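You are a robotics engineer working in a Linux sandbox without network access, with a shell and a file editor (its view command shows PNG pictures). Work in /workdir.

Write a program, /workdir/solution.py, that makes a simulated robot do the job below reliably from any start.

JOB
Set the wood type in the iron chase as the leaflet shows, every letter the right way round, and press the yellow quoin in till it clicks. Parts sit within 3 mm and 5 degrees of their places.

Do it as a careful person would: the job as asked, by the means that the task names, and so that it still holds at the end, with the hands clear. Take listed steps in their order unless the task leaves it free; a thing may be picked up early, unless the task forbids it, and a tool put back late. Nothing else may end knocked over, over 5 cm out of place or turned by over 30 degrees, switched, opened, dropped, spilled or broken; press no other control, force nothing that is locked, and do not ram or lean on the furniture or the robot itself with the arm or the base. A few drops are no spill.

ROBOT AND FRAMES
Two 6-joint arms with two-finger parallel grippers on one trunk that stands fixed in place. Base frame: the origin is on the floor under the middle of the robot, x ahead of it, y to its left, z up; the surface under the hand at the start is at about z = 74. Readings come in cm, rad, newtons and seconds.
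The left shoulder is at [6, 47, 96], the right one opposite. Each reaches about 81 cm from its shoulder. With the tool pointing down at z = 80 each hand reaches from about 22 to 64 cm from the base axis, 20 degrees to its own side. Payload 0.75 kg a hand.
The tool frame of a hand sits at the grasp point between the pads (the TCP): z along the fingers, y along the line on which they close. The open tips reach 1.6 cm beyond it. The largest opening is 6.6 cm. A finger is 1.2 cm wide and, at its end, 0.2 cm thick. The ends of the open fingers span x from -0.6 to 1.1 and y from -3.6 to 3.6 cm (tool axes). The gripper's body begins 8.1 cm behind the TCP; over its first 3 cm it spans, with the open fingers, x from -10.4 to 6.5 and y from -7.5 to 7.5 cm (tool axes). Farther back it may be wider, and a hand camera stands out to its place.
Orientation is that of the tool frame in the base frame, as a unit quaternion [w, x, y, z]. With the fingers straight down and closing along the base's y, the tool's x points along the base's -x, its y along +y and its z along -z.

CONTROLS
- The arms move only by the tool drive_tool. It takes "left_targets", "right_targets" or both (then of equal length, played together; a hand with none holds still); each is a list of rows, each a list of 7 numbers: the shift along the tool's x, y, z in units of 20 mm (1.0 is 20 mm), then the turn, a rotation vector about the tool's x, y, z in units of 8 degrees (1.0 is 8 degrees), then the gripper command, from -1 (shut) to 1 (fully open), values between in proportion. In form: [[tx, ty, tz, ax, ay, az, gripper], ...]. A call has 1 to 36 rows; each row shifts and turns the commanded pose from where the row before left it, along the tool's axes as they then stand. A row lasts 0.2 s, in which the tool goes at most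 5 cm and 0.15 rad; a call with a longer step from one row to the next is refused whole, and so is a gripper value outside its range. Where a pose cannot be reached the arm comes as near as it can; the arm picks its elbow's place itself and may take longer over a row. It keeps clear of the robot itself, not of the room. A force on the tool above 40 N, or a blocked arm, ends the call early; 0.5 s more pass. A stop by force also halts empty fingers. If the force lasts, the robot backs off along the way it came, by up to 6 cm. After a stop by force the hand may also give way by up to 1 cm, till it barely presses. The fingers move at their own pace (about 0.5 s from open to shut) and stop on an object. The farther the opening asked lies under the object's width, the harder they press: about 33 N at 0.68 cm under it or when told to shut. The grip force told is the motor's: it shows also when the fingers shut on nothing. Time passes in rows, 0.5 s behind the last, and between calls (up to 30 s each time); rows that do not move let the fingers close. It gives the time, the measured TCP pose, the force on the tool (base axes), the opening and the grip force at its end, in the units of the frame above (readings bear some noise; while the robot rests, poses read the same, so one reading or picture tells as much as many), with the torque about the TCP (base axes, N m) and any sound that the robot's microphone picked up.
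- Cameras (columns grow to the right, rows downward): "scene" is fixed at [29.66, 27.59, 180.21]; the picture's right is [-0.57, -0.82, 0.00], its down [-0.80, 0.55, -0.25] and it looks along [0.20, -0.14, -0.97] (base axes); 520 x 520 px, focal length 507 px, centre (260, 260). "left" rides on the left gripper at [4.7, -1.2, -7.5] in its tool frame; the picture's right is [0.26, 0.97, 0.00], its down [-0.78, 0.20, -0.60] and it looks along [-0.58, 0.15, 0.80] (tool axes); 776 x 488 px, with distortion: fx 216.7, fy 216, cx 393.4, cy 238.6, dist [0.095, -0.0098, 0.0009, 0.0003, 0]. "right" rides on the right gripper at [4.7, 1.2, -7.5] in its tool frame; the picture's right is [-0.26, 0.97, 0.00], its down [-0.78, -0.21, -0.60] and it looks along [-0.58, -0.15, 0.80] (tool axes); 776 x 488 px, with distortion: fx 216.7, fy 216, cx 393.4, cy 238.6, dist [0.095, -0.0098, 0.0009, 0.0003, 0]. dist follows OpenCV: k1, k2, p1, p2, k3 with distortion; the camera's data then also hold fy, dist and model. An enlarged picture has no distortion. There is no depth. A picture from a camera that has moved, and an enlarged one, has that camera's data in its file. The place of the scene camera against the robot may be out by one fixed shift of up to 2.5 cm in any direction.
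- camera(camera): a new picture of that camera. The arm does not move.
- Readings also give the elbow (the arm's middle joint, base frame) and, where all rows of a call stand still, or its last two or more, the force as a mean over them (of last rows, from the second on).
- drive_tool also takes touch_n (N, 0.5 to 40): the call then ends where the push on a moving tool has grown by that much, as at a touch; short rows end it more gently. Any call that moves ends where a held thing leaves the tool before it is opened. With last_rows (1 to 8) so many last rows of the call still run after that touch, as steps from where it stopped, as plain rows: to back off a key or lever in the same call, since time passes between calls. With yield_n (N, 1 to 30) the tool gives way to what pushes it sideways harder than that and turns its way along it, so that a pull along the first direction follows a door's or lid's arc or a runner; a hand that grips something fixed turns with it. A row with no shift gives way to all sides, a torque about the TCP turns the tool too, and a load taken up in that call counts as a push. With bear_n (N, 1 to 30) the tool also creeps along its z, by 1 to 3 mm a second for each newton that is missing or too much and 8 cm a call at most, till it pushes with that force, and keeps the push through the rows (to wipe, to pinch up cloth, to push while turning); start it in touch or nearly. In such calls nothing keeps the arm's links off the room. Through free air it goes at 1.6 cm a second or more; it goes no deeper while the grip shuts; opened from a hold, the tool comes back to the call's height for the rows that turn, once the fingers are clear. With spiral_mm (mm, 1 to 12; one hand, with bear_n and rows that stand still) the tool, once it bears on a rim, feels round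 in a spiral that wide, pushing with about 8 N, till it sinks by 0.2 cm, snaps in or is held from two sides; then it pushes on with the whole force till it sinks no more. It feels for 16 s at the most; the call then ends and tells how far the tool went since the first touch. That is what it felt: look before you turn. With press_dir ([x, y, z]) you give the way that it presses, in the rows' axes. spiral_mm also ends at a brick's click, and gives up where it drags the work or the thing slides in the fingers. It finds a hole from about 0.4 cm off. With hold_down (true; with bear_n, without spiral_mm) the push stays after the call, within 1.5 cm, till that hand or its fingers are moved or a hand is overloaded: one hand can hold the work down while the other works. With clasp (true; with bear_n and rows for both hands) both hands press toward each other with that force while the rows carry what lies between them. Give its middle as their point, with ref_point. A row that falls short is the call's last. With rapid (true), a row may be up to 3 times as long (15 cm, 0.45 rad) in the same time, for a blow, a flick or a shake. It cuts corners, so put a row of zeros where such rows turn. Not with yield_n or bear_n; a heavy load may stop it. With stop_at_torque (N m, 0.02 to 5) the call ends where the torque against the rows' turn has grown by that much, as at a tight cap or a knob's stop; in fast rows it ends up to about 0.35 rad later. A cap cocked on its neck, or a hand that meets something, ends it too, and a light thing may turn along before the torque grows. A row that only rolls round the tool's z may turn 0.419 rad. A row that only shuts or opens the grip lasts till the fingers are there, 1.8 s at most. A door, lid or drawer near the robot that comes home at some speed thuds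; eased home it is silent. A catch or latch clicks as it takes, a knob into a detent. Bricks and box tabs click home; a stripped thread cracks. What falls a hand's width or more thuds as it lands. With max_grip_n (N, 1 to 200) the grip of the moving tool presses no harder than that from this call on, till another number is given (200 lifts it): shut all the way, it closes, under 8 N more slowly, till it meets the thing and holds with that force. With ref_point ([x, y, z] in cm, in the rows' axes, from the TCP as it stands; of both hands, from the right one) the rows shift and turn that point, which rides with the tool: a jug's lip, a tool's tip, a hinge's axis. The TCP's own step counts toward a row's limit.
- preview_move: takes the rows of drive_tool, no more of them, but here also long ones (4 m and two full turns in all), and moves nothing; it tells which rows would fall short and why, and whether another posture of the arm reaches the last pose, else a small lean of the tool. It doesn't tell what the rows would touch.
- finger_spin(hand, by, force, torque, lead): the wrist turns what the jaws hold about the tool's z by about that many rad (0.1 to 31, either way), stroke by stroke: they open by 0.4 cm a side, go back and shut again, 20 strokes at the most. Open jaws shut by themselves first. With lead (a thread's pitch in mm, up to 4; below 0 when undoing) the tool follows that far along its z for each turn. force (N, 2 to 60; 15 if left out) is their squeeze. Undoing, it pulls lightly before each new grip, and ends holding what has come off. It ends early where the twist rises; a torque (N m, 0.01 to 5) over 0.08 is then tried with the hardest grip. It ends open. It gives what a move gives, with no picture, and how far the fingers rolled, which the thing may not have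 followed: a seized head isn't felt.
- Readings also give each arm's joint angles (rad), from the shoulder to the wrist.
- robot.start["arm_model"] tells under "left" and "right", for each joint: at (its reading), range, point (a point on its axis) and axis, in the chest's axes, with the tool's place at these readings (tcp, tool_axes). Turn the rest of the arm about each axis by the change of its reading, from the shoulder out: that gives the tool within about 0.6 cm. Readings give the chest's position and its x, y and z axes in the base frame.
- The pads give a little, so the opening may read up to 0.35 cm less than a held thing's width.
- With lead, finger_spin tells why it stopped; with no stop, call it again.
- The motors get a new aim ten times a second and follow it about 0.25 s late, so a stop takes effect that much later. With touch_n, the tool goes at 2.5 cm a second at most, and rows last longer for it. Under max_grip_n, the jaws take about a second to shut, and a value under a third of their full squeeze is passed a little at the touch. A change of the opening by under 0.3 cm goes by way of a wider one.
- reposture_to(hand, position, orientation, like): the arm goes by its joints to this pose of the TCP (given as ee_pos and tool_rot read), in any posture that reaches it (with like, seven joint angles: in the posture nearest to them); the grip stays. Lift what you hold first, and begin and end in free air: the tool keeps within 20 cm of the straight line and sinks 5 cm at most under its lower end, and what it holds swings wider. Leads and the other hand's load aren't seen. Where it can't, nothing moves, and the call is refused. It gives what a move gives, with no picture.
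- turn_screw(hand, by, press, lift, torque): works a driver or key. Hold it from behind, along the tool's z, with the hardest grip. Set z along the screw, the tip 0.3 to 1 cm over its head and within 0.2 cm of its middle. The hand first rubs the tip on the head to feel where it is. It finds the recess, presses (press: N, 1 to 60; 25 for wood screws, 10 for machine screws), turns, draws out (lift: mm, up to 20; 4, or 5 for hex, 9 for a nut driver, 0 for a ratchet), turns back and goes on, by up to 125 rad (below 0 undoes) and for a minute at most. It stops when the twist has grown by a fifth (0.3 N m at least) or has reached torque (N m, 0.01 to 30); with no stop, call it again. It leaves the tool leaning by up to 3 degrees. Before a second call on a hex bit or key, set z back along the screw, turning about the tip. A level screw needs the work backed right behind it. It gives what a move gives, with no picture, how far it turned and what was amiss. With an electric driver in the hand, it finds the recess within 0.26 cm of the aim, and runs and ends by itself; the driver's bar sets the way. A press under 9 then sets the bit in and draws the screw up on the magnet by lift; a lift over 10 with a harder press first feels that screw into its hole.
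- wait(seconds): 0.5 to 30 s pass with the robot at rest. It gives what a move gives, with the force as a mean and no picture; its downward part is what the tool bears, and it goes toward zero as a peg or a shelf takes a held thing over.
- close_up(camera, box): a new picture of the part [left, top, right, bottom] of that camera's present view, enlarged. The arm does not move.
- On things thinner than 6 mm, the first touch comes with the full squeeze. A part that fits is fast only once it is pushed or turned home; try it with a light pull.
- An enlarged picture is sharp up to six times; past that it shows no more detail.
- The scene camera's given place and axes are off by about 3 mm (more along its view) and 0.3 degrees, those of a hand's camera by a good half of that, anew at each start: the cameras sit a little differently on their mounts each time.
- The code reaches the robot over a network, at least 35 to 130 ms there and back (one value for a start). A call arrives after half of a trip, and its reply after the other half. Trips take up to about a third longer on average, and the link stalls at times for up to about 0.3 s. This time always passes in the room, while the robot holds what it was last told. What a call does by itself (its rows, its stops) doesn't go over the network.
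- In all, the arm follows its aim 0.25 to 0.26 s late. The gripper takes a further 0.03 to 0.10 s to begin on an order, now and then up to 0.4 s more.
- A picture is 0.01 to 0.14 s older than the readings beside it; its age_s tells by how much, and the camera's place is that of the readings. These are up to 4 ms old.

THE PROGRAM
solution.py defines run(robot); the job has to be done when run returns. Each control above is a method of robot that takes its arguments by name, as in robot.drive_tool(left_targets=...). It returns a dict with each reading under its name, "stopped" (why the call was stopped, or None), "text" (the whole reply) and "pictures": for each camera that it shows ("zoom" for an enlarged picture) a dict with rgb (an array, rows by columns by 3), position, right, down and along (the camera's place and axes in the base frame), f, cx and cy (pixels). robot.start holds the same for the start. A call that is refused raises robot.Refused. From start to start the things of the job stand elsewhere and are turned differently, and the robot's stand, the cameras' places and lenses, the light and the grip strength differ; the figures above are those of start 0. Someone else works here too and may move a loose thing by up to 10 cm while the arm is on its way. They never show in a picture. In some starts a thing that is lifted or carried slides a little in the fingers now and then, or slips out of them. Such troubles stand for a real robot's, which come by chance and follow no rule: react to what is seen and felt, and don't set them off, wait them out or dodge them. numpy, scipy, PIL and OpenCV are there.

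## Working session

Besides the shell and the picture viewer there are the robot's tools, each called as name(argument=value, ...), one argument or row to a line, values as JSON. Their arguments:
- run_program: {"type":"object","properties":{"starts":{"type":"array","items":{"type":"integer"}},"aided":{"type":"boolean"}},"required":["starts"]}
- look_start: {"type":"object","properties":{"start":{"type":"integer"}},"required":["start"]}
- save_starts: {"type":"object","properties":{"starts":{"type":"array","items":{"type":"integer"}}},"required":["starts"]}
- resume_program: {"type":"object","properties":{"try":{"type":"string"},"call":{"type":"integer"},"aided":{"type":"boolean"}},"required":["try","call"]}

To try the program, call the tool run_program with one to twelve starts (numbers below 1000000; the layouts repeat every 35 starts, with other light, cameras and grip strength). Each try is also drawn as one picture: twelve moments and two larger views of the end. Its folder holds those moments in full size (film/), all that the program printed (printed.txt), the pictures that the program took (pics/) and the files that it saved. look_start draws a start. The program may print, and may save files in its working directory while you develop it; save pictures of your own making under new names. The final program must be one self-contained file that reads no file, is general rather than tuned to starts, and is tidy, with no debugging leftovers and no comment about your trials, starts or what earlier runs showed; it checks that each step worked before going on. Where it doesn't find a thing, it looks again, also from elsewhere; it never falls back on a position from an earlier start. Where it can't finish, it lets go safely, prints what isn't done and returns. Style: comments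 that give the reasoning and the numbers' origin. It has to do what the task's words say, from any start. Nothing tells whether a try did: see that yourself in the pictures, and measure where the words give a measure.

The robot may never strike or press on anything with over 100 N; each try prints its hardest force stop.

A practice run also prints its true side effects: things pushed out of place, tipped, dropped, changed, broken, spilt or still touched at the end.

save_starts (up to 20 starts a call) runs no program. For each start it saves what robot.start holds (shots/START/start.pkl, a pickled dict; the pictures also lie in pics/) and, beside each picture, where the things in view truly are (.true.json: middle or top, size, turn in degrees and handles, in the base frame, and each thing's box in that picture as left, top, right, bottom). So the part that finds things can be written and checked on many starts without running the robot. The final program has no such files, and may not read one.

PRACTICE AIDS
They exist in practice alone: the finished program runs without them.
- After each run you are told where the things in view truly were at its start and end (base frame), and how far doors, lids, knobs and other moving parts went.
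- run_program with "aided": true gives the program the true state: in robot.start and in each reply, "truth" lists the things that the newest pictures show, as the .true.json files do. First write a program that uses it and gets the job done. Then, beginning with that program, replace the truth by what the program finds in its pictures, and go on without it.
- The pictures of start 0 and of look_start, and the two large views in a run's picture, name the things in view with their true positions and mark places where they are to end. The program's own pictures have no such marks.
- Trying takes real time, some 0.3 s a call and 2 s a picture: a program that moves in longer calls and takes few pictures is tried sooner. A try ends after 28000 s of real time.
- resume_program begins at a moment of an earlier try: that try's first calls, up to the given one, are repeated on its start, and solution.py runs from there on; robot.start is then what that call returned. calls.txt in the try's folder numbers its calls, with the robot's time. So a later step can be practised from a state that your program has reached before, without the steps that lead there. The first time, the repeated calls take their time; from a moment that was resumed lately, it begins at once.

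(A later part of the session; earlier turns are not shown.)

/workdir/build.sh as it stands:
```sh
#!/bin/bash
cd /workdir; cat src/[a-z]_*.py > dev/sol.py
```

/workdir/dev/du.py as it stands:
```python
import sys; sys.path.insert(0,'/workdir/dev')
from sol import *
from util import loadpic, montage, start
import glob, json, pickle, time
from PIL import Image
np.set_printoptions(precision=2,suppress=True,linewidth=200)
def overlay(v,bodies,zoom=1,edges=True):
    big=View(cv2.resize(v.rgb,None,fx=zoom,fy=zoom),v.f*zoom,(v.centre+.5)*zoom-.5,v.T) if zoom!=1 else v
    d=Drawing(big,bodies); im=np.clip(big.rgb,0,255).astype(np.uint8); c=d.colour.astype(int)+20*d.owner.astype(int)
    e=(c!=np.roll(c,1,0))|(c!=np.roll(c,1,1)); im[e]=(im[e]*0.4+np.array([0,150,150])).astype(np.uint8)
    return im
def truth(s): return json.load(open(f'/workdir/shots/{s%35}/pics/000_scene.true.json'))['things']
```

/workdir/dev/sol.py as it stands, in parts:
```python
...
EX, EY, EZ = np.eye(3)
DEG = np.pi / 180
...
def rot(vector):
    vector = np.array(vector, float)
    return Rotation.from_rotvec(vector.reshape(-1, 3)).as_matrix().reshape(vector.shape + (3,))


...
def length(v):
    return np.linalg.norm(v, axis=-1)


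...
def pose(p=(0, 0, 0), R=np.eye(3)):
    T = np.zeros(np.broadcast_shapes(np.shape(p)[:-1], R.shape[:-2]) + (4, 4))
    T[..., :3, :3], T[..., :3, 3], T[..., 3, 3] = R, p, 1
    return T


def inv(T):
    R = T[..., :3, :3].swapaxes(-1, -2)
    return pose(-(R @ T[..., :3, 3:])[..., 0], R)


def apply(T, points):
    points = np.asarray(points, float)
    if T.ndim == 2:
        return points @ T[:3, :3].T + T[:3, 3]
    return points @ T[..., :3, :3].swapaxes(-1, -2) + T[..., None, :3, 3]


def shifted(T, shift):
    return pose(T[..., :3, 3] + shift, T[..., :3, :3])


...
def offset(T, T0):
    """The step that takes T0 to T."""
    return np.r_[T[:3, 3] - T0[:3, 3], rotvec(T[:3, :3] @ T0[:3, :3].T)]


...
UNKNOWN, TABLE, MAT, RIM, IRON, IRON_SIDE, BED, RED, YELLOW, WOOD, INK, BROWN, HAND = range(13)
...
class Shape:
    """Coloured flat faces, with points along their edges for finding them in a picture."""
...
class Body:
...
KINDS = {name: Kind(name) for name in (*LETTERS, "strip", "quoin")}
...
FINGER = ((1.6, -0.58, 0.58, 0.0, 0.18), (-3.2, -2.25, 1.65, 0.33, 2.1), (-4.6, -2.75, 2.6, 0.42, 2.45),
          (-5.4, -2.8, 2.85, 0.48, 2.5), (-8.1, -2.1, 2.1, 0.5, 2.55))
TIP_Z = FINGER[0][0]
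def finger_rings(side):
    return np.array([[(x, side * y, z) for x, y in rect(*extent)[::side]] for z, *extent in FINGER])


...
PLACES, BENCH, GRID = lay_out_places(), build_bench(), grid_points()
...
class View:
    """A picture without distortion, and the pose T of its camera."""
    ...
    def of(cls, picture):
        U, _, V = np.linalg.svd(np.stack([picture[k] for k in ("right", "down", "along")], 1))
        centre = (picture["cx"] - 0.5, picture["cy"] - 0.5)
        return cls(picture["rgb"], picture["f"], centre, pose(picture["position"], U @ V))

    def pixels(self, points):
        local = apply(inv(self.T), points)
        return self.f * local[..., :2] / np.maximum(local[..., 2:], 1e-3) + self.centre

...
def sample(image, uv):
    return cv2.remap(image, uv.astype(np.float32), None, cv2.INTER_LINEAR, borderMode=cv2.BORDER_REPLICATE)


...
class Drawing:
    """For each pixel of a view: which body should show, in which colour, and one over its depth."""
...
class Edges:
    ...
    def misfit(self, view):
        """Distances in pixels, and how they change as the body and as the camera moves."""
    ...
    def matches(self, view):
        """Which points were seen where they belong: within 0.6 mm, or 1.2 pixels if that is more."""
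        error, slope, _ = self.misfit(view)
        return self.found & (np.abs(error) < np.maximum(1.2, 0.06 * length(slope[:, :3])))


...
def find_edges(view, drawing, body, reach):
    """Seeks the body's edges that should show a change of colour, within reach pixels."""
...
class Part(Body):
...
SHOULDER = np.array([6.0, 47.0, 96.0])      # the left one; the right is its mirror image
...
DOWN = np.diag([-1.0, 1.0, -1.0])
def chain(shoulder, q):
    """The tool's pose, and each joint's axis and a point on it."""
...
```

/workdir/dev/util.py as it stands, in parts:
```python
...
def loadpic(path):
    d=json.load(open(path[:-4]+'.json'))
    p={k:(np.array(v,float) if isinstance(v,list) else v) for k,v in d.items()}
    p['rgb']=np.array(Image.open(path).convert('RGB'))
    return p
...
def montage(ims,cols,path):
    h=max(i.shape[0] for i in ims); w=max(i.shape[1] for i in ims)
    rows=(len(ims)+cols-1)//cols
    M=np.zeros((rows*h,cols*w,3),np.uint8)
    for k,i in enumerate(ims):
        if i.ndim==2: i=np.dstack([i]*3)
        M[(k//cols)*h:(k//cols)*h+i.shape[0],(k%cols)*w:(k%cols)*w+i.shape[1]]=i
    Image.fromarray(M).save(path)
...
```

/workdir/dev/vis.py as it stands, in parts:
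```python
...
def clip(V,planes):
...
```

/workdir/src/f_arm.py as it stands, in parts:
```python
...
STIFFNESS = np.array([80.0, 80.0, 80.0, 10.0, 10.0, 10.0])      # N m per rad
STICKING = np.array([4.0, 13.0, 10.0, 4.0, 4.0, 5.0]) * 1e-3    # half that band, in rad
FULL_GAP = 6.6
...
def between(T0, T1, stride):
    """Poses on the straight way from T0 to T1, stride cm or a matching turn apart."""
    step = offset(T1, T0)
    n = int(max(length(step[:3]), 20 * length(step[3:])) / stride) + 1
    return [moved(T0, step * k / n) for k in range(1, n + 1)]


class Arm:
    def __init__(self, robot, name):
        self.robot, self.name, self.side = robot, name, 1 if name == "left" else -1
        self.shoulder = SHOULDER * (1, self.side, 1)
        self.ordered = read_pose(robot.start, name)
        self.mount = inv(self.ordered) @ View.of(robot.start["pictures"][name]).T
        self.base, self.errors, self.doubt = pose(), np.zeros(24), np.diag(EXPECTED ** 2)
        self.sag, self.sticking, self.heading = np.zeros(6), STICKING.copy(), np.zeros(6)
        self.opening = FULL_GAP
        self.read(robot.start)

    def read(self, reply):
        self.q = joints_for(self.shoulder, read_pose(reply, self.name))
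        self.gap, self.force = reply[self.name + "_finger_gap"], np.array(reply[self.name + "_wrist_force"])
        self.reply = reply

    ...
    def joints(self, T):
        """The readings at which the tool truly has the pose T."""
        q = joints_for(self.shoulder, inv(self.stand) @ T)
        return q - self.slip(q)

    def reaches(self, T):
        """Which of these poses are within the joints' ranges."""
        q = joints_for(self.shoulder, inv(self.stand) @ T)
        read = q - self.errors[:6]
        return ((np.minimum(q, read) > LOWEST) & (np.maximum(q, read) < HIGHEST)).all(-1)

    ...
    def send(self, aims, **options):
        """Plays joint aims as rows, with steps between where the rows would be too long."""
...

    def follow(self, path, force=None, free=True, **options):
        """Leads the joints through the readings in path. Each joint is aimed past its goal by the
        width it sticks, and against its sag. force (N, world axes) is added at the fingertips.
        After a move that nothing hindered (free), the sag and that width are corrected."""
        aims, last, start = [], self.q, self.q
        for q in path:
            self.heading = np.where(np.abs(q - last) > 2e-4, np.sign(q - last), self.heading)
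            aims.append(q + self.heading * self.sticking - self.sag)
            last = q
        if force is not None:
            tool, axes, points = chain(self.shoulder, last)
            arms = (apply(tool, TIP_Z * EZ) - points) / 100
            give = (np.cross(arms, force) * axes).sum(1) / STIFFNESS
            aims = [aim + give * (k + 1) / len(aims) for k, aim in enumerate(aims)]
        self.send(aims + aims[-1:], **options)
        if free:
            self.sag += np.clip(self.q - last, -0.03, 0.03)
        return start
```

```bash
cd /workdir; cat > dev/y1.py <<'E'
from du import *
log=pickle.load(open(f'runs/{sys.argv[1]}/log.pkl','rb')); q0=log[0][2]
for j in (1,0,5):
    L=[x for x in log if x[0]==('stair',j)][:35]
    print('stair',j)
    for i in range(6): print('  ',i,' '.join('%3.0f'%((x[1]-x[2])[i]*1000) for x in L))
    if j==5:
        print('  r4',' '.join('%3.0f'%((x[6][5]-L[0][6][5])*1000) for x in L))
        for k in range(3): print('  p',' '.join('%3.0f'%((chain(SHOULDER,x[1])[0]-chain(SHOULDER,x[2])[0])[k,3]*100) for x in L))
        tau=[]
        for x in L:
            T,ax,pt=chain(SHOULDER,x[1]); tau.append((np.cross((T[:3,3]-pt)/100,x[3])*ax).sum(1)+ax@np.array(x[4]))
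        for i in (2,4,5): print('  t',' '.join('%3.0f'%(t[i]*100) for t in tau))
E
python dev/y1.py 010_start5
```

```text
stair 1
   0   1   1   1   2   0   1   1   1   1   0  -0   0  -0   0   0   0   0   0   0   0  -0  -0  -0   0  -0  -0   0  -0   0   0  -0  -0  -1  -0  -0
   1   9   6   2   1   1  -3  -1  -0   0  -1  -3  -4  -4  -2   1   1   5   8  11  15  19  22  24  27  28  26  28  29  28  30  30  33  27  29  28
   2 -22 -21 -10 -12  -9  -8 -11 -12 -11  -6  -6  -6  -4  -6  -5  -1  -3  -3  -2  -5  -6  -7  -6  -6  -5  -7  -5  -8  -7  -7  -7  -7  -6  -8  -4
   3   5   5   6   3   6   4   5   4   5   6   6   5   6   5   4   4   2   2   4   4   5   5   5   5   6   6   3   6   4   4   5   5   3   4   2
   4  11  10  -0   1   2  -2   0   2   1  -1  -1  -5  -6  -2   1   1   2   2  -1   7   3   6   6   5   1   5   5   8   5   7  11  11   5   7   4
   5  -3  -2  -3  -0  -3  -1  -2  -1  -1  -2  -3  -4  -4  -0  -1  -4  -3  -3  -3  -1  -2  -3  -3  -2  -4  -4  -2  -2  -1  -3  -3  -3  -1  -1  -2
stair 0
   0  -3  -5  -7  -6  -7  -7  -8 -10 -11 -10  -8  -6  -3  -2   0   2   1   2   1   4   3   3   3   3   4   4   4   2  -0  -3  -5  -7  -9 -10  -8
   1   2   2   2   3   4   3   3   4   2   2   2   3   3   2   3   3   4   3   4   4   3   4   3   3   3   3   4   4   4   4   4   4   4   3   4
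   2   5   5   6   4   3   5   5   4   6   5   6   5   5   5   5   4   2   5   4   4   5   4   6   8   8   9   6   6   6   6   7   7   7   8   6
   3   4   4   4   2   2   1   1   6   5   5   5   5   3   3   3   3   7   6   9   5   5   5   5   4   2  -0   1   1   1   7   7   7   5   5   5
   4  -5  -5  -6  -4  -3  -5  -4  -3  -5  -5  -5  -5  -5  -5  -5  -4  -2  -6  -5  -3  -4  -4  -6 -10  -9 -10  -6  -6  -7  -8  -8  -9  -8  -9  -5
   5  -1  -1  -1   0  -0   1   1  -1   1   1   1   2  -2  -2  -2  -2  -3   0  -4  -2  -1  -1  -3  -1  -1  -0  -0  -0  -0  -1  -0  -0   1  -1  -1
stair 5
   0  -4  -4  -4  -4  -4  -4  -4  -4  -4  -4  -4  -4  -4  -4  -4  -4  -4  -4  -4  -4  -4  -4  -4  -4  -4  -4  -3  -3  -3  -3  -3  -4  -4  -4  -4
   1   5   5   5   4   4   4   4   4   4   4   4   4   4   4   3   4   4   4   4   4   4   4   4   4   5   4   5   5   4   4   4   5   4   4   4
   2   3   3   3   5   5   5   5   5   5   5   5   5   5   5   6   5   5   5   5   5   5   5   4   4   4   4   4   4   5   5   6   5   5   6   5
   3   2   2   2   6   6   6   6   6   6   6   6   6   6   5   5   5   5   5   5   5   5   5   6   6   6   6   4   4   3   3   3   8   8   8   5
   4  -5  -6  -6  -7  -7  -7  -8  -8  -5  -5  -5  -5  -5  -2  -3  -2  -2  -2  -3  -3  -2  -2  -3  -3  -3  -4  -3  -3  -6  -6  -7  -5  -6  -6   2
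   5  -1  -3  -5  -6  -8 -10 -12 -14 -12 -12 -10  -8  -6  -4  -2   0   2   4   5   7   9  11   2   4   6   7   8   6   5   3   2  -3  -5  -7  -5
  r4   0   0   0   0   0   0   0   0   2   2   2   2   4   6   6   6   6   6   6   6   6   6   4   4   4   4   4   4   2   2   2   2   2   2   9
  p -13 -13 -13 -12 -12 -12 -12 -12 -14 -14 -14 -14 -14 -20 -21 -20 -20 -20 -20 -20 -20 -20 -16 -16 -16 -16 -16 -16 -15 -15 -16 -13 -13 -14 -28
  p -10 -10 -10  -6  -6  -6  -5  -5  -0  -0  -0  -0  -0  -0   0  -0  -0  -0  -2  -2  -2  -2  -3  -3  -3  -3  -3  -3  -5  -5  -4   1   2   2   5
  p -35 -36 -36 -37 -38 -38 -38 -38 -42 -42 -42 -42 -41 -39 -39 -39 -39 -39 -39 -39 -38 -38 -38 -38 -39 -39 -39 -39 -40 -41 -42 -44 -44 -44 -44
  t -74 -75  -7 -13  40 -17   6 -21 -19  12   0   6  53  54  11  14   7 -13  -6 -19  21  26 -92 -20 -26  -9  -4  17 -73 -126 -68 -42 -45 -70 109
  t -24 -31 -10 -12  12 -11  -1  -5 -22 -12  -2  -1  40  42  14  14  10  13   8   4  19  36 -40  -2 -12   7  12  24 -52 -76 -60 -26 -30 -36  81
  t  -4  -3  -3  -8  -8 -10  -7  -7  -9  -9  -9  -9  -4  -0  -2   1  -4   0   5   9   8   8   9  11  10   7  10  10   4   6   4   2   4  -2  -6
```

```bash
cd /workdir; python - <<'E'
s=open('src/f_arm.py').read()
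a=s.index('    def follow(')
s=s[:a]+'''    def follow(self, path, force=None, free=True, **options):
        """Leads the joints through the readings in path. Each joint that is to move is aimed past its
        goal by the width it sticks, and all against their sag. force (N, world axes) is added at the
        fingertips. After a move that nothing hindered (free), what is left teaches sag and width."""
        start, aims, ways = self.q, [], np.zeros(6)
        turning = start
        for q in path:
            going = np.abs(q - turning) > SLIGHT
            ways, turning = np.where(going, np.sign(q - turning), ways), np.where(going, q, turning)
            aims.append(q + ways * self.lag[:, 1] - self.lag[:, 0])
        if force is not None:
            tool, axes, points = chain(self.shoulder, q)
            give = (np.cross((apply(tool, TIP_Z * EZ) - points) / 100, force) * axes).sum(1) / STIFFNESS
            aims = [aim + give * (k + 1) / len(aims) for k, aim in enumerate(aims)]
        self.lag_doubt += np.diag([0.02, 0.004]) ** 2 * min(length(q - start), 1.0)
        self.send(aims + aims[-1:], **options)
        for j in np.nonzero(ways)[0] if free else ():
            slope, doubt = np.array([1, -ways[j]]), self.lag_doubt[j]
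            gain = doubt @ slope / (slope @ doubt @ slope + SCATTER[j] ** 2)
            self.lag[j] += gain * np.clip(self.q[j] - q[j], -0.03, 0.03)
            self.lag[j, 1] = np.clip(self.lag[j, 1], 0.3 * STICKING[j], 1.6 * STICKING[j])
            self.lag_doubt[j] = doubt - np.outer(gain, slope @ doubt) + np.diag([0.4, 0.1]) * SCATTER[j] ** 2

    def trimmed(self, T, point):
        """Readings that bring a point of the tool (in its frame) to where T has it. The elbow moves
        only by jerks, so a small change is left to the other joints, for a slight tilt."""
        goal = self.joints(T)
        if abs(goal[2] - self.q[2]) > ELBOW_JERK:
            return goal
        tool, axes, points = chain(self.shoulder, goal)
        slopes = np.c_[np.cross(axes, apply(tool, point) - points), 4 * axes].T
        kept = np.eye(6)[2] * (self.q[2] - goal[2])
        slopes, wanted = slopes * (1 - np.eye(6)[2]), -slopes @ kept
        return goal + kept + np.linalg.solve(slopes.T @ slopes + np.eye(6), slopes.T @ wanted)

    def slide(self, T, stride=1.0, point=TIP_Z * EZ, **options):
        """Goes straight to the tool pose T."""
        path = np.array([self.joints(X) for X in between(self.tool, T, stride)])
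        change = self.trimmed(T, point) - path[-1]
        self.follow(path + np.outer(np.arange(1, len(path) + 1) / len(path), change), **options)

    def miss(self, T, point=TIP_Z * EZ):
        return apply(self.tool, point) - apply(T, point)
'''
s=s.replace('''STICKING = np.array([4.0, 13.0, 10.0, 4.0, 4.0, 5.0]) * 1e-3    # half that band, in rad''','''STICKING = np.array([4.5, 15.0, 7.0, 3.0, 3.0, 5.0]) * 1e-3     # half that band, in rad
SCATTER = np.array([1.2, 1.5, 5.0, 3.0, 4.0, 3.0]) * 1e-3       # of where a joint comes to rest
SLIGHT, ELBOW_JERK = 0.6 * SCATTER, 0.03''')
s=s.replace("self.sag, self.sticking, self.heading = np.zeros(6), STICKING.copy(), np.zeros(6)","self.lag = np.c_[np.array([0, 0.01, 0, 0, 0, 0]), STICKING]     # each joint's sag and width\n        self.lag_doubt = np.array([np.diag([0.015, 0.15 * width]) ** 2 for width in STICKING])")
open('src/f_arm.py','w').write(s)
E
./build.sh; cat > dev/x1.py <<'E'
from du import *
import os, sol
def run(robot):
    log=[]; rng=np.random.default_rng(1); s=int(os.getcwd().split('start')[-1])
    for var in range(3):
      A=Arm(robot,'left') if var==0 else A
      sol.ELBOW_JERK=(0,.03,.06)[var]
      for k in range(5):
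        while True:
            T=pose((rng.uniform(38,58),rng.uniform(0,25),88),rot(EX*-rng.uniform(0,.5))@rot(EZ*np.pi/2)@DOWN)
            if A.reaches(T) and A.reaches(shifted(T,-5*EZ)): break
        def go(tag,st=1): A.slide(T,st); log.append((var,tag,A.miss(T),offset(A.tool,T)[3:],A.lag.copy()))
        go('far',3); go('fix1'); go('fix2')
        for d in ((0,0,-3),(0,0,-1.5),(0,.5,0),(.4,0,0),(0,0,-1),(0,-1.5,0)):
            T=shifted(T,d); go(str(d)); go('fix')
    pickle.dump(log,open('log.pkl','wb'))
E
cat > dev/y1.py <<'E'
from du import *
log=sum([pickle.load(open(f,'rb')) for f in glob.glob(f'runs/{sys.argv[1]}_*/log.pkl')],[])
for tag in dict.fromkeys(x[1] for x in log):
    print('%-14s'%tag,end='')
    for var in sorted(set(x[0] for x in log)):
        E=np.array([x[2] for x in log if x[:2]==(var,tag)])*10; R=np.array([x[3] for x in log if x[:2]==(var,tag)])/DEG
        print(' | rms',np.round(np.sqrt((E**2).mean(0)),1),'max %.1f rot %.1f'%(length(E).max(),length(R).mean()),end='')
    print()
print(log[-1][4].T*1000)
E
```

```text
(no output)
```

run_program(
  starts=[5,26],
)

```text
start 5: the program ran to its end; ended at 257 s after 225 calls; force stops 0; side effects: none; picture: runs/011_start5/film.png
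truly, at the start (base frame, cm): letter m block middle [35.9, -13.1, 76.1], turned 115.0 degrees; letter e block middle [62.2, -22.4, 75.2], turned -43.0 degrees; letter r block middle [55.0, 45.1, 76.1], turned -61.0 degrees; letter r block middle [46.5, -21.8, 75.2], turned 46.0 degrees; letter y block middle [63.3, 14.1, 75.2], turned 79.0 degrees; spacing strip middle [37.6, 55.4, 74.6], turned -26.0 degrees; star ornament middle [36.8, -0.4, 76.1], turned -138.0 degrees; letter a block middle [52.7, -14.2, 76.1], turned 101.0 degrees; letter n block middle [60.9, -4.8, 75.7], turned -172.0 degrees; letter d block middle [45.9, 34.7, 76.1], turned -43.0 degrees; star ornament middle [36.7, 29.3, 76.1], turned 178.0 degrees; spacing strip middle [44.5, -5.8, 75.5], turned 75.0 degrees; letter b block middle [31.3, 42.3, 76.1], turned 161.0 degrees; letter r block middle [58.1, -13.1, 76.1], turned -107.0 degrees; letter i block middle [53.6, 32.2, 76.1], turned -7.0 degrees; letter g block middle [40.3, 45.7, 76.1], turned -94.0 degrees
truly, at the end (base frame, cm): letter m block middle [35.9, -13.1, 76.1], turned 115.0 degrees; letter e block middle [62.2, -22.4, 75.2], turned -43.0 degrees; letter r block middle [55.0, 45.1, 76.1], turned -61.0 degrees; letter r block middle [46.5, -21.8, 75.2], turned 46.0 degrees; letter y block middle [63.3, 14.1, 75.2], turned 79.0 degrees; spacing strip middle [37.6, 55.4, 74.6], turned -26.0 degrees; star ornament middle [36.8, -0.4, 76.1], turned -138.0 degrees; letter a block middle [52.7, -14.2, 76.1], turned 101.0 degrees; letter n block middle [60.9, -4.8, 75.7], turned -172.0 degrees; letter d block middle [45.9, 34.7, 76.1], turned -43.0 degrees; star ornament middle [36.7, 29.3, 76.1], turned 178.0 degrees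; spacing strip middle [44.5, -5.8, 75.5], turned 75.0 degrees; letter b block middle [31.3, 42.3, 76.1], turned 161.0 degrees; letter r block middle [58.1, -13.1, 76.1], turned -107.0 degrees; letter i block middle [53.6, 32.2, 76.1], turned -7.0 degrees; letter g block middle [40.3, 45.7, 76.1], turned -94.0 degrees

start 26: the program ran to its end; ended at 264 s after 225 calls; force stops 0; side effects: none; picture: runs/011_start26/film.png
truly, at the start (base frame, cm): letter m block middle [48.4, -29.5, 76.1], turned -103.0 degrees; letter e block middle [40.0, -37.1, 75.2], turned -53.0 degrees; letter r block middle [55.9, 4.5, 75.6], turned 6.0 degrees; letter r block middle [34.9, -13.9, 76.1], turned -109.0 degrees; letter y block middle [45.8, 21.7, 76.1], turned 133.0 degrees; spacing strip middle [26.5, 22.0, 75.5], turned -90.0 degrees; star ornament middle [39.6, -29.1, 76.1], turned 88.0 degrees; letter a block middle [46.4, -39.7, 75.2], turned 112.0 degrees; letter n block middle [39.7, -23.7, 76.1], turned -59.0 degrees; letter d block middle [52.9, 32.3, 76.1], turned 94.0 degrees; star ornament middle [58.6, 16.1, 75.2], turned -111.0 degrees; spacing strip middle [26.5, -21.0, 75.5], turned -90.0 degrees; letter b block middle [47.2, 29.3, 76.1], turned -64.0 degrees; letter r block middle [55.6, -27.5, 75.7], turned -92.0 degrees; letter i block middle [52.4, 38.8, 75.2], turned 74.0 degrees; letter g block middle [31.1, 37.5, 75.2], turned -115.0 degrees
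truly, at the end (base frame, cm): letter m block middle [48.4, -29.5, 76.1], turned -103.0 degrees; letter e block middle [40.0, -37.1, 75.2], turned -53.0 degrees; letter r block middle [59.1, -3.4, 75.2], turned -9.0 degrees; letter r block middle [34.9, -13.9, 76.1], turned -109.0 degrees; letter y block middle [45.8, 21.7, 76.1], turned 133.0 degrees; spacing strip middle [26.5, 22.0, 75.5], turned -90.0 degrees; star ornament middle [39.6, -29.1, 76.1], turned 88.0 degrees; letter a block middle [46.4, -39.7, 75.2], turned 112.0 degrees; letter n block middle [39.7, -23.7, 76.1], turned -59.0 degrees; letter d block middle [52.9, 32.3, 76.1], turned 94.0 degrees; star ornament middle [58.6, 16.1, 75.2], turned -111.0 degrees; spacing strip middle [26.5, -21.0, 75.5], turned -90.0 degrees; letter b block middle [47.2, 29.3, 76.1], turned -64.0 degrees; letter r block middle [55.6, -27.5, 75.7], turned -92.0 degrees; letter i block middle [52.4, 38.8, 75.2], turned 74.0 degrees; letter g block middle [31.1, 37.5, 75.2], turned -115.0 degrees
```

```bash
cd /workdir; python dev/y1.py 011
```

```text
far            | rms [1.4 0.9 2.2] max 5.2 rot 0.5 | rms [1.1 1.7 2.4] max 4.7 rot 0.5 | rms [1.9 1.4 3.4] max 5.8 rot 0.6
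fix1           | rms [1.1 0.9 1.9] max 4.2 rot 0.4 | rms [1.1 1.6 1.8] max 4.5 rot 0.4 | rms [0.9 0.8 1.1] max 2.3 rot 0.6
fix2           | rms [1.  1.  1.5] max 4.4 rot 0.3 | rms [1.  1.2 0.9] max 3.4 rot 0.4 | rms [1.4 0.9 1.8] max 4.2 rot 0.6
(0, 0, -3)     | rms [1.  0.9 1.9] max 4.7 rot 0.4 | rms [0.9 1.1 1.6] max 3.4 rot 0.7 | rms [1.1 1.1 1.4] max 4.0 rot 1.5
fix            | rms [1.  0.8 1.4] max 5.0 rot 0.3 | rms [1.5 1.1 1.8] max 10.5 rot 0.6 | rms [1.1 0.8 1.3] max 3.9 rot 1.3
(0, 0, -1.5)   | rms [0.6 0.7 1.3] max 2.3 rot 0.3 | rms [1.7 0.9 1.7] max 6.0 rot 0.5 | rms [1.2 0.8 1.7] max 5.1 rot 1.5
(0, 0.5, 0)    | rms [0.8 0.7 1.7] max 3.1 rot 0.3 | rms [1.2 1.2 1.9] max 5.3 rot 0.6 | rms [1.  0.8 1.4] max 3.3 rot 2.1
(0.4, 0, 0)    | rms [0.9 0.8 0.6] max 1.8 rot 0.3 | rms [1.2 0.9 1.7] max 3.3 rot 0.6 | rms [1.7 0.6 2.2] max 4.7 rot 1.3
(0, 0, -1)     | rms [0.9 0.9 1.3] max 3.0 rot 0.3 | rms [1.2 1.4 2. ] max 4.5 rot 0.4 | rms [0.7 0.9 0.9] max 2.5 rot 1.4
(0, -1.5, 0)   | rms [1.6 1.1 1.6] max 3.9 rot 0.3 | rms [1.1 1.2 1.9] max 4.7 rot 0.4 | rms [1.6 1.  1.5] max 5.3 rot 0.6
[[-2.59  9.23 -3.46 10.4   4.06 -8.66]
 [ 4.8  15.14  9.53  2.43  1.32  4.5 ]]
```

```bash
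cd /workdir; cat > dev/t8.py <<'E'
from du import *
import sol
out=pickle.load(open('dev/hv2.pkl','rb'))
def build(x):
    sol.FINGER=((x[0],*x[1:5]),(-3.2,*x[5:9]))+FINGER[2:]
    F=[]
    for side in (1,-1):
        r=finger_rings(side)+EY*side*3.3; F.append([r[0]])
        for i in range(4): F+=[[[r[0][i],r[0][i-1],r[1][i-1]]],[[r[0][i],r[1][i-1],r[1][i]]]]
    return Shape([(f,HAND) for f in F],.0713)
x=np.r_[FINGER[0],FINGER[1][1:]]; x0=x.copy(); obs=[]
for s,(T,o,L,hv) in out.items():
    for hand in ('left','right'):
        c=[e for e in hv if e[0]==hand and e[5]>.75]; c=c[-1::-4][:3]
        if c: obs.append([[(f,Tv,M,[Part(KINDS[k],Y) for k,Y,_ in L]) for h,f,T0,Tv,M,q,sd in c],np.array([.3,0,0]),s,hand])
for it,reach in enumerate((12,8,5,3,3)):
    sh=build(x); D=np.stack([(build(x+1e-7*e).points-sh.points)/1e-7 for e in np.eye(9)],-1); idx={p.tobytes():i for i,p in enumerate(sh.points)}
    P=1/np.array([.03,.1,.1,.003,.03,.2,.2,.1,.1])**2; H=np.diag(P)*50; g=-50*P*(x-x0); ims=[]; Q=[]
    for O in obs:
        A=np.zeros((12,12)); y=np.zeros(12)
        for f,Tv,M,parts in O[0]:
            v=View.of(loadpic(f)); v.T=Tv; b=Body(sh,Tv@inv(M)@pose(O[1])); e=find_edges(v,Drawing(v,[BENCH,b]+parts),b,reach); r,J,_=e.misfit(v); G=J[:,:3]@b.T[:3,:3]
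            w=e.found*np.clip(1-(r/(reach*1.3))**2,0,None)**2*(e.points[:,2]>-1.2); J=np.c_[G,np.einsum('ni,nij->nj',G,D[[idx[p.tobytes()] for p in e.points]])]
            A+=J.T@(J*w[:,None]); y-=J.T@(w*r); Q.append(e.matches(v)[e.points[:,2]>-1.2].mean())
        A[:3,:3]+=np.eye(3)*50/.17**2; y[:3]-=O[1]*50/.17**2; O.append((A,y))
        K=A[3:,:3]@np.linalg.inv(A[:3,:3]); H+=A[3:,3:]-K@A[:3,3:]; g+=y[3:]-K@y[:3]
        ims.append(overlay(v,[b])[170:400,200:580])
    d=np.linalg.solve(H,g); x=x+d
    for O in obs: A,y=O.pop(); O[1]=O[1]+np.linalg.solve(A[:3,:3],y[:3]-A[:3,3:]@d)
    print(x,np.mean(Q))
print([(O[2],O[3][0],O[1]) for O in obs][6:]); montage(ims[:12:2],3,'pics/a.png')
E
OMP_NUM_THREADS=1 python dev/t8.py
cat > dev/t9.py <<'E'
from du import *
out=pickle.load(open('dev/hv2.pkl','rb')); ims=[]
for s,(T,o,L,hv) in out.items():
    v=View.of(loadpic(sorted(glob.glob(f'runs/008_start{s}/pics/*scene.png'))[1])); v.T=T
    xs=np.arange(40,8,-.2); ys=np.arange(50,-30,-.2); P=np.dstack([*np.meshgrid(xs,ys,indexing='ij'),np.full((len(xs),len(ys)),-.9)]); im=sample(v.rgb,v.pixels(P)).astype(np.uint8)
    for x in (15,20,25): im[int((40-x)*5),::3]=(255,0,0)
    im[::3,250]=(255,0,0); ims.append(im); print(s,o)
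montage(ims,4,'pics/b.png')
a=Image.open('pics/a.png'); b=Image.open('pics/b.png'); c=Image.new('RGB',(1600,780)); c.paste(a,(0,0)); c.paste(b,(0,460)); c.save('pics/a.png')
E
python dev/t9.py
```

```text
[ 1.63 -0.26  0.8  -0.    0.17 -1.96  1.8   0.45  2.2 ] 0.30646652466356883
[ 1.65 -0.24  0.8  -0.    0.15 -1.91  1.79  0.45  2.21] 0.9005127988443216
[ 1.65 -0.24  0.8  -0.    0.15 -1.92  1.79  0.46  2.19] 0.9528830345658363
[ 1.65 -0.23  0.8  -0.    0.16 -1.92  1.8   0.46  2.18] 0.9537482616380317
[ 1.65 -0.23  0.8  -0.    0.15 -1.92  1.8   0.46  2.17] 0.9737190122364305
[(15, 'r', array([ 0.31, -0.03,  0.16])), (20, 'l', array([ 0.37,  0.07, -0.06])), (20, 'r', array([-0.06,  0.  ,  0.21])), (24, 'l', array([ 0.28, -0.02,  0.03])), (24, 'r', array([ 0.08, -0.12, -0.02])), (26, 'l', array([-0.06,  0.1 ,  0.1 ])), (26, 'r', array([0.08, 0.  , 0.1 ])), (29, 'l', array([ 0.15, -0.26, -0.1 ])), (29, 'r', array([0.1 , 0.09, 0.33]))]
0 [53.25 10.31 74.9 ]
4 [48.17  5.67 74.9 ]
5 [48.25 15.41 74.9 ]
15 [48.13  5.32 74.9 ]
20 [43.24  0.47 74.9 ]
24 [48.2   5.31 74.9 ]
26 [43.3   1.14 74.9 ]
29 [43.21 -9.22 74.9 ]
```

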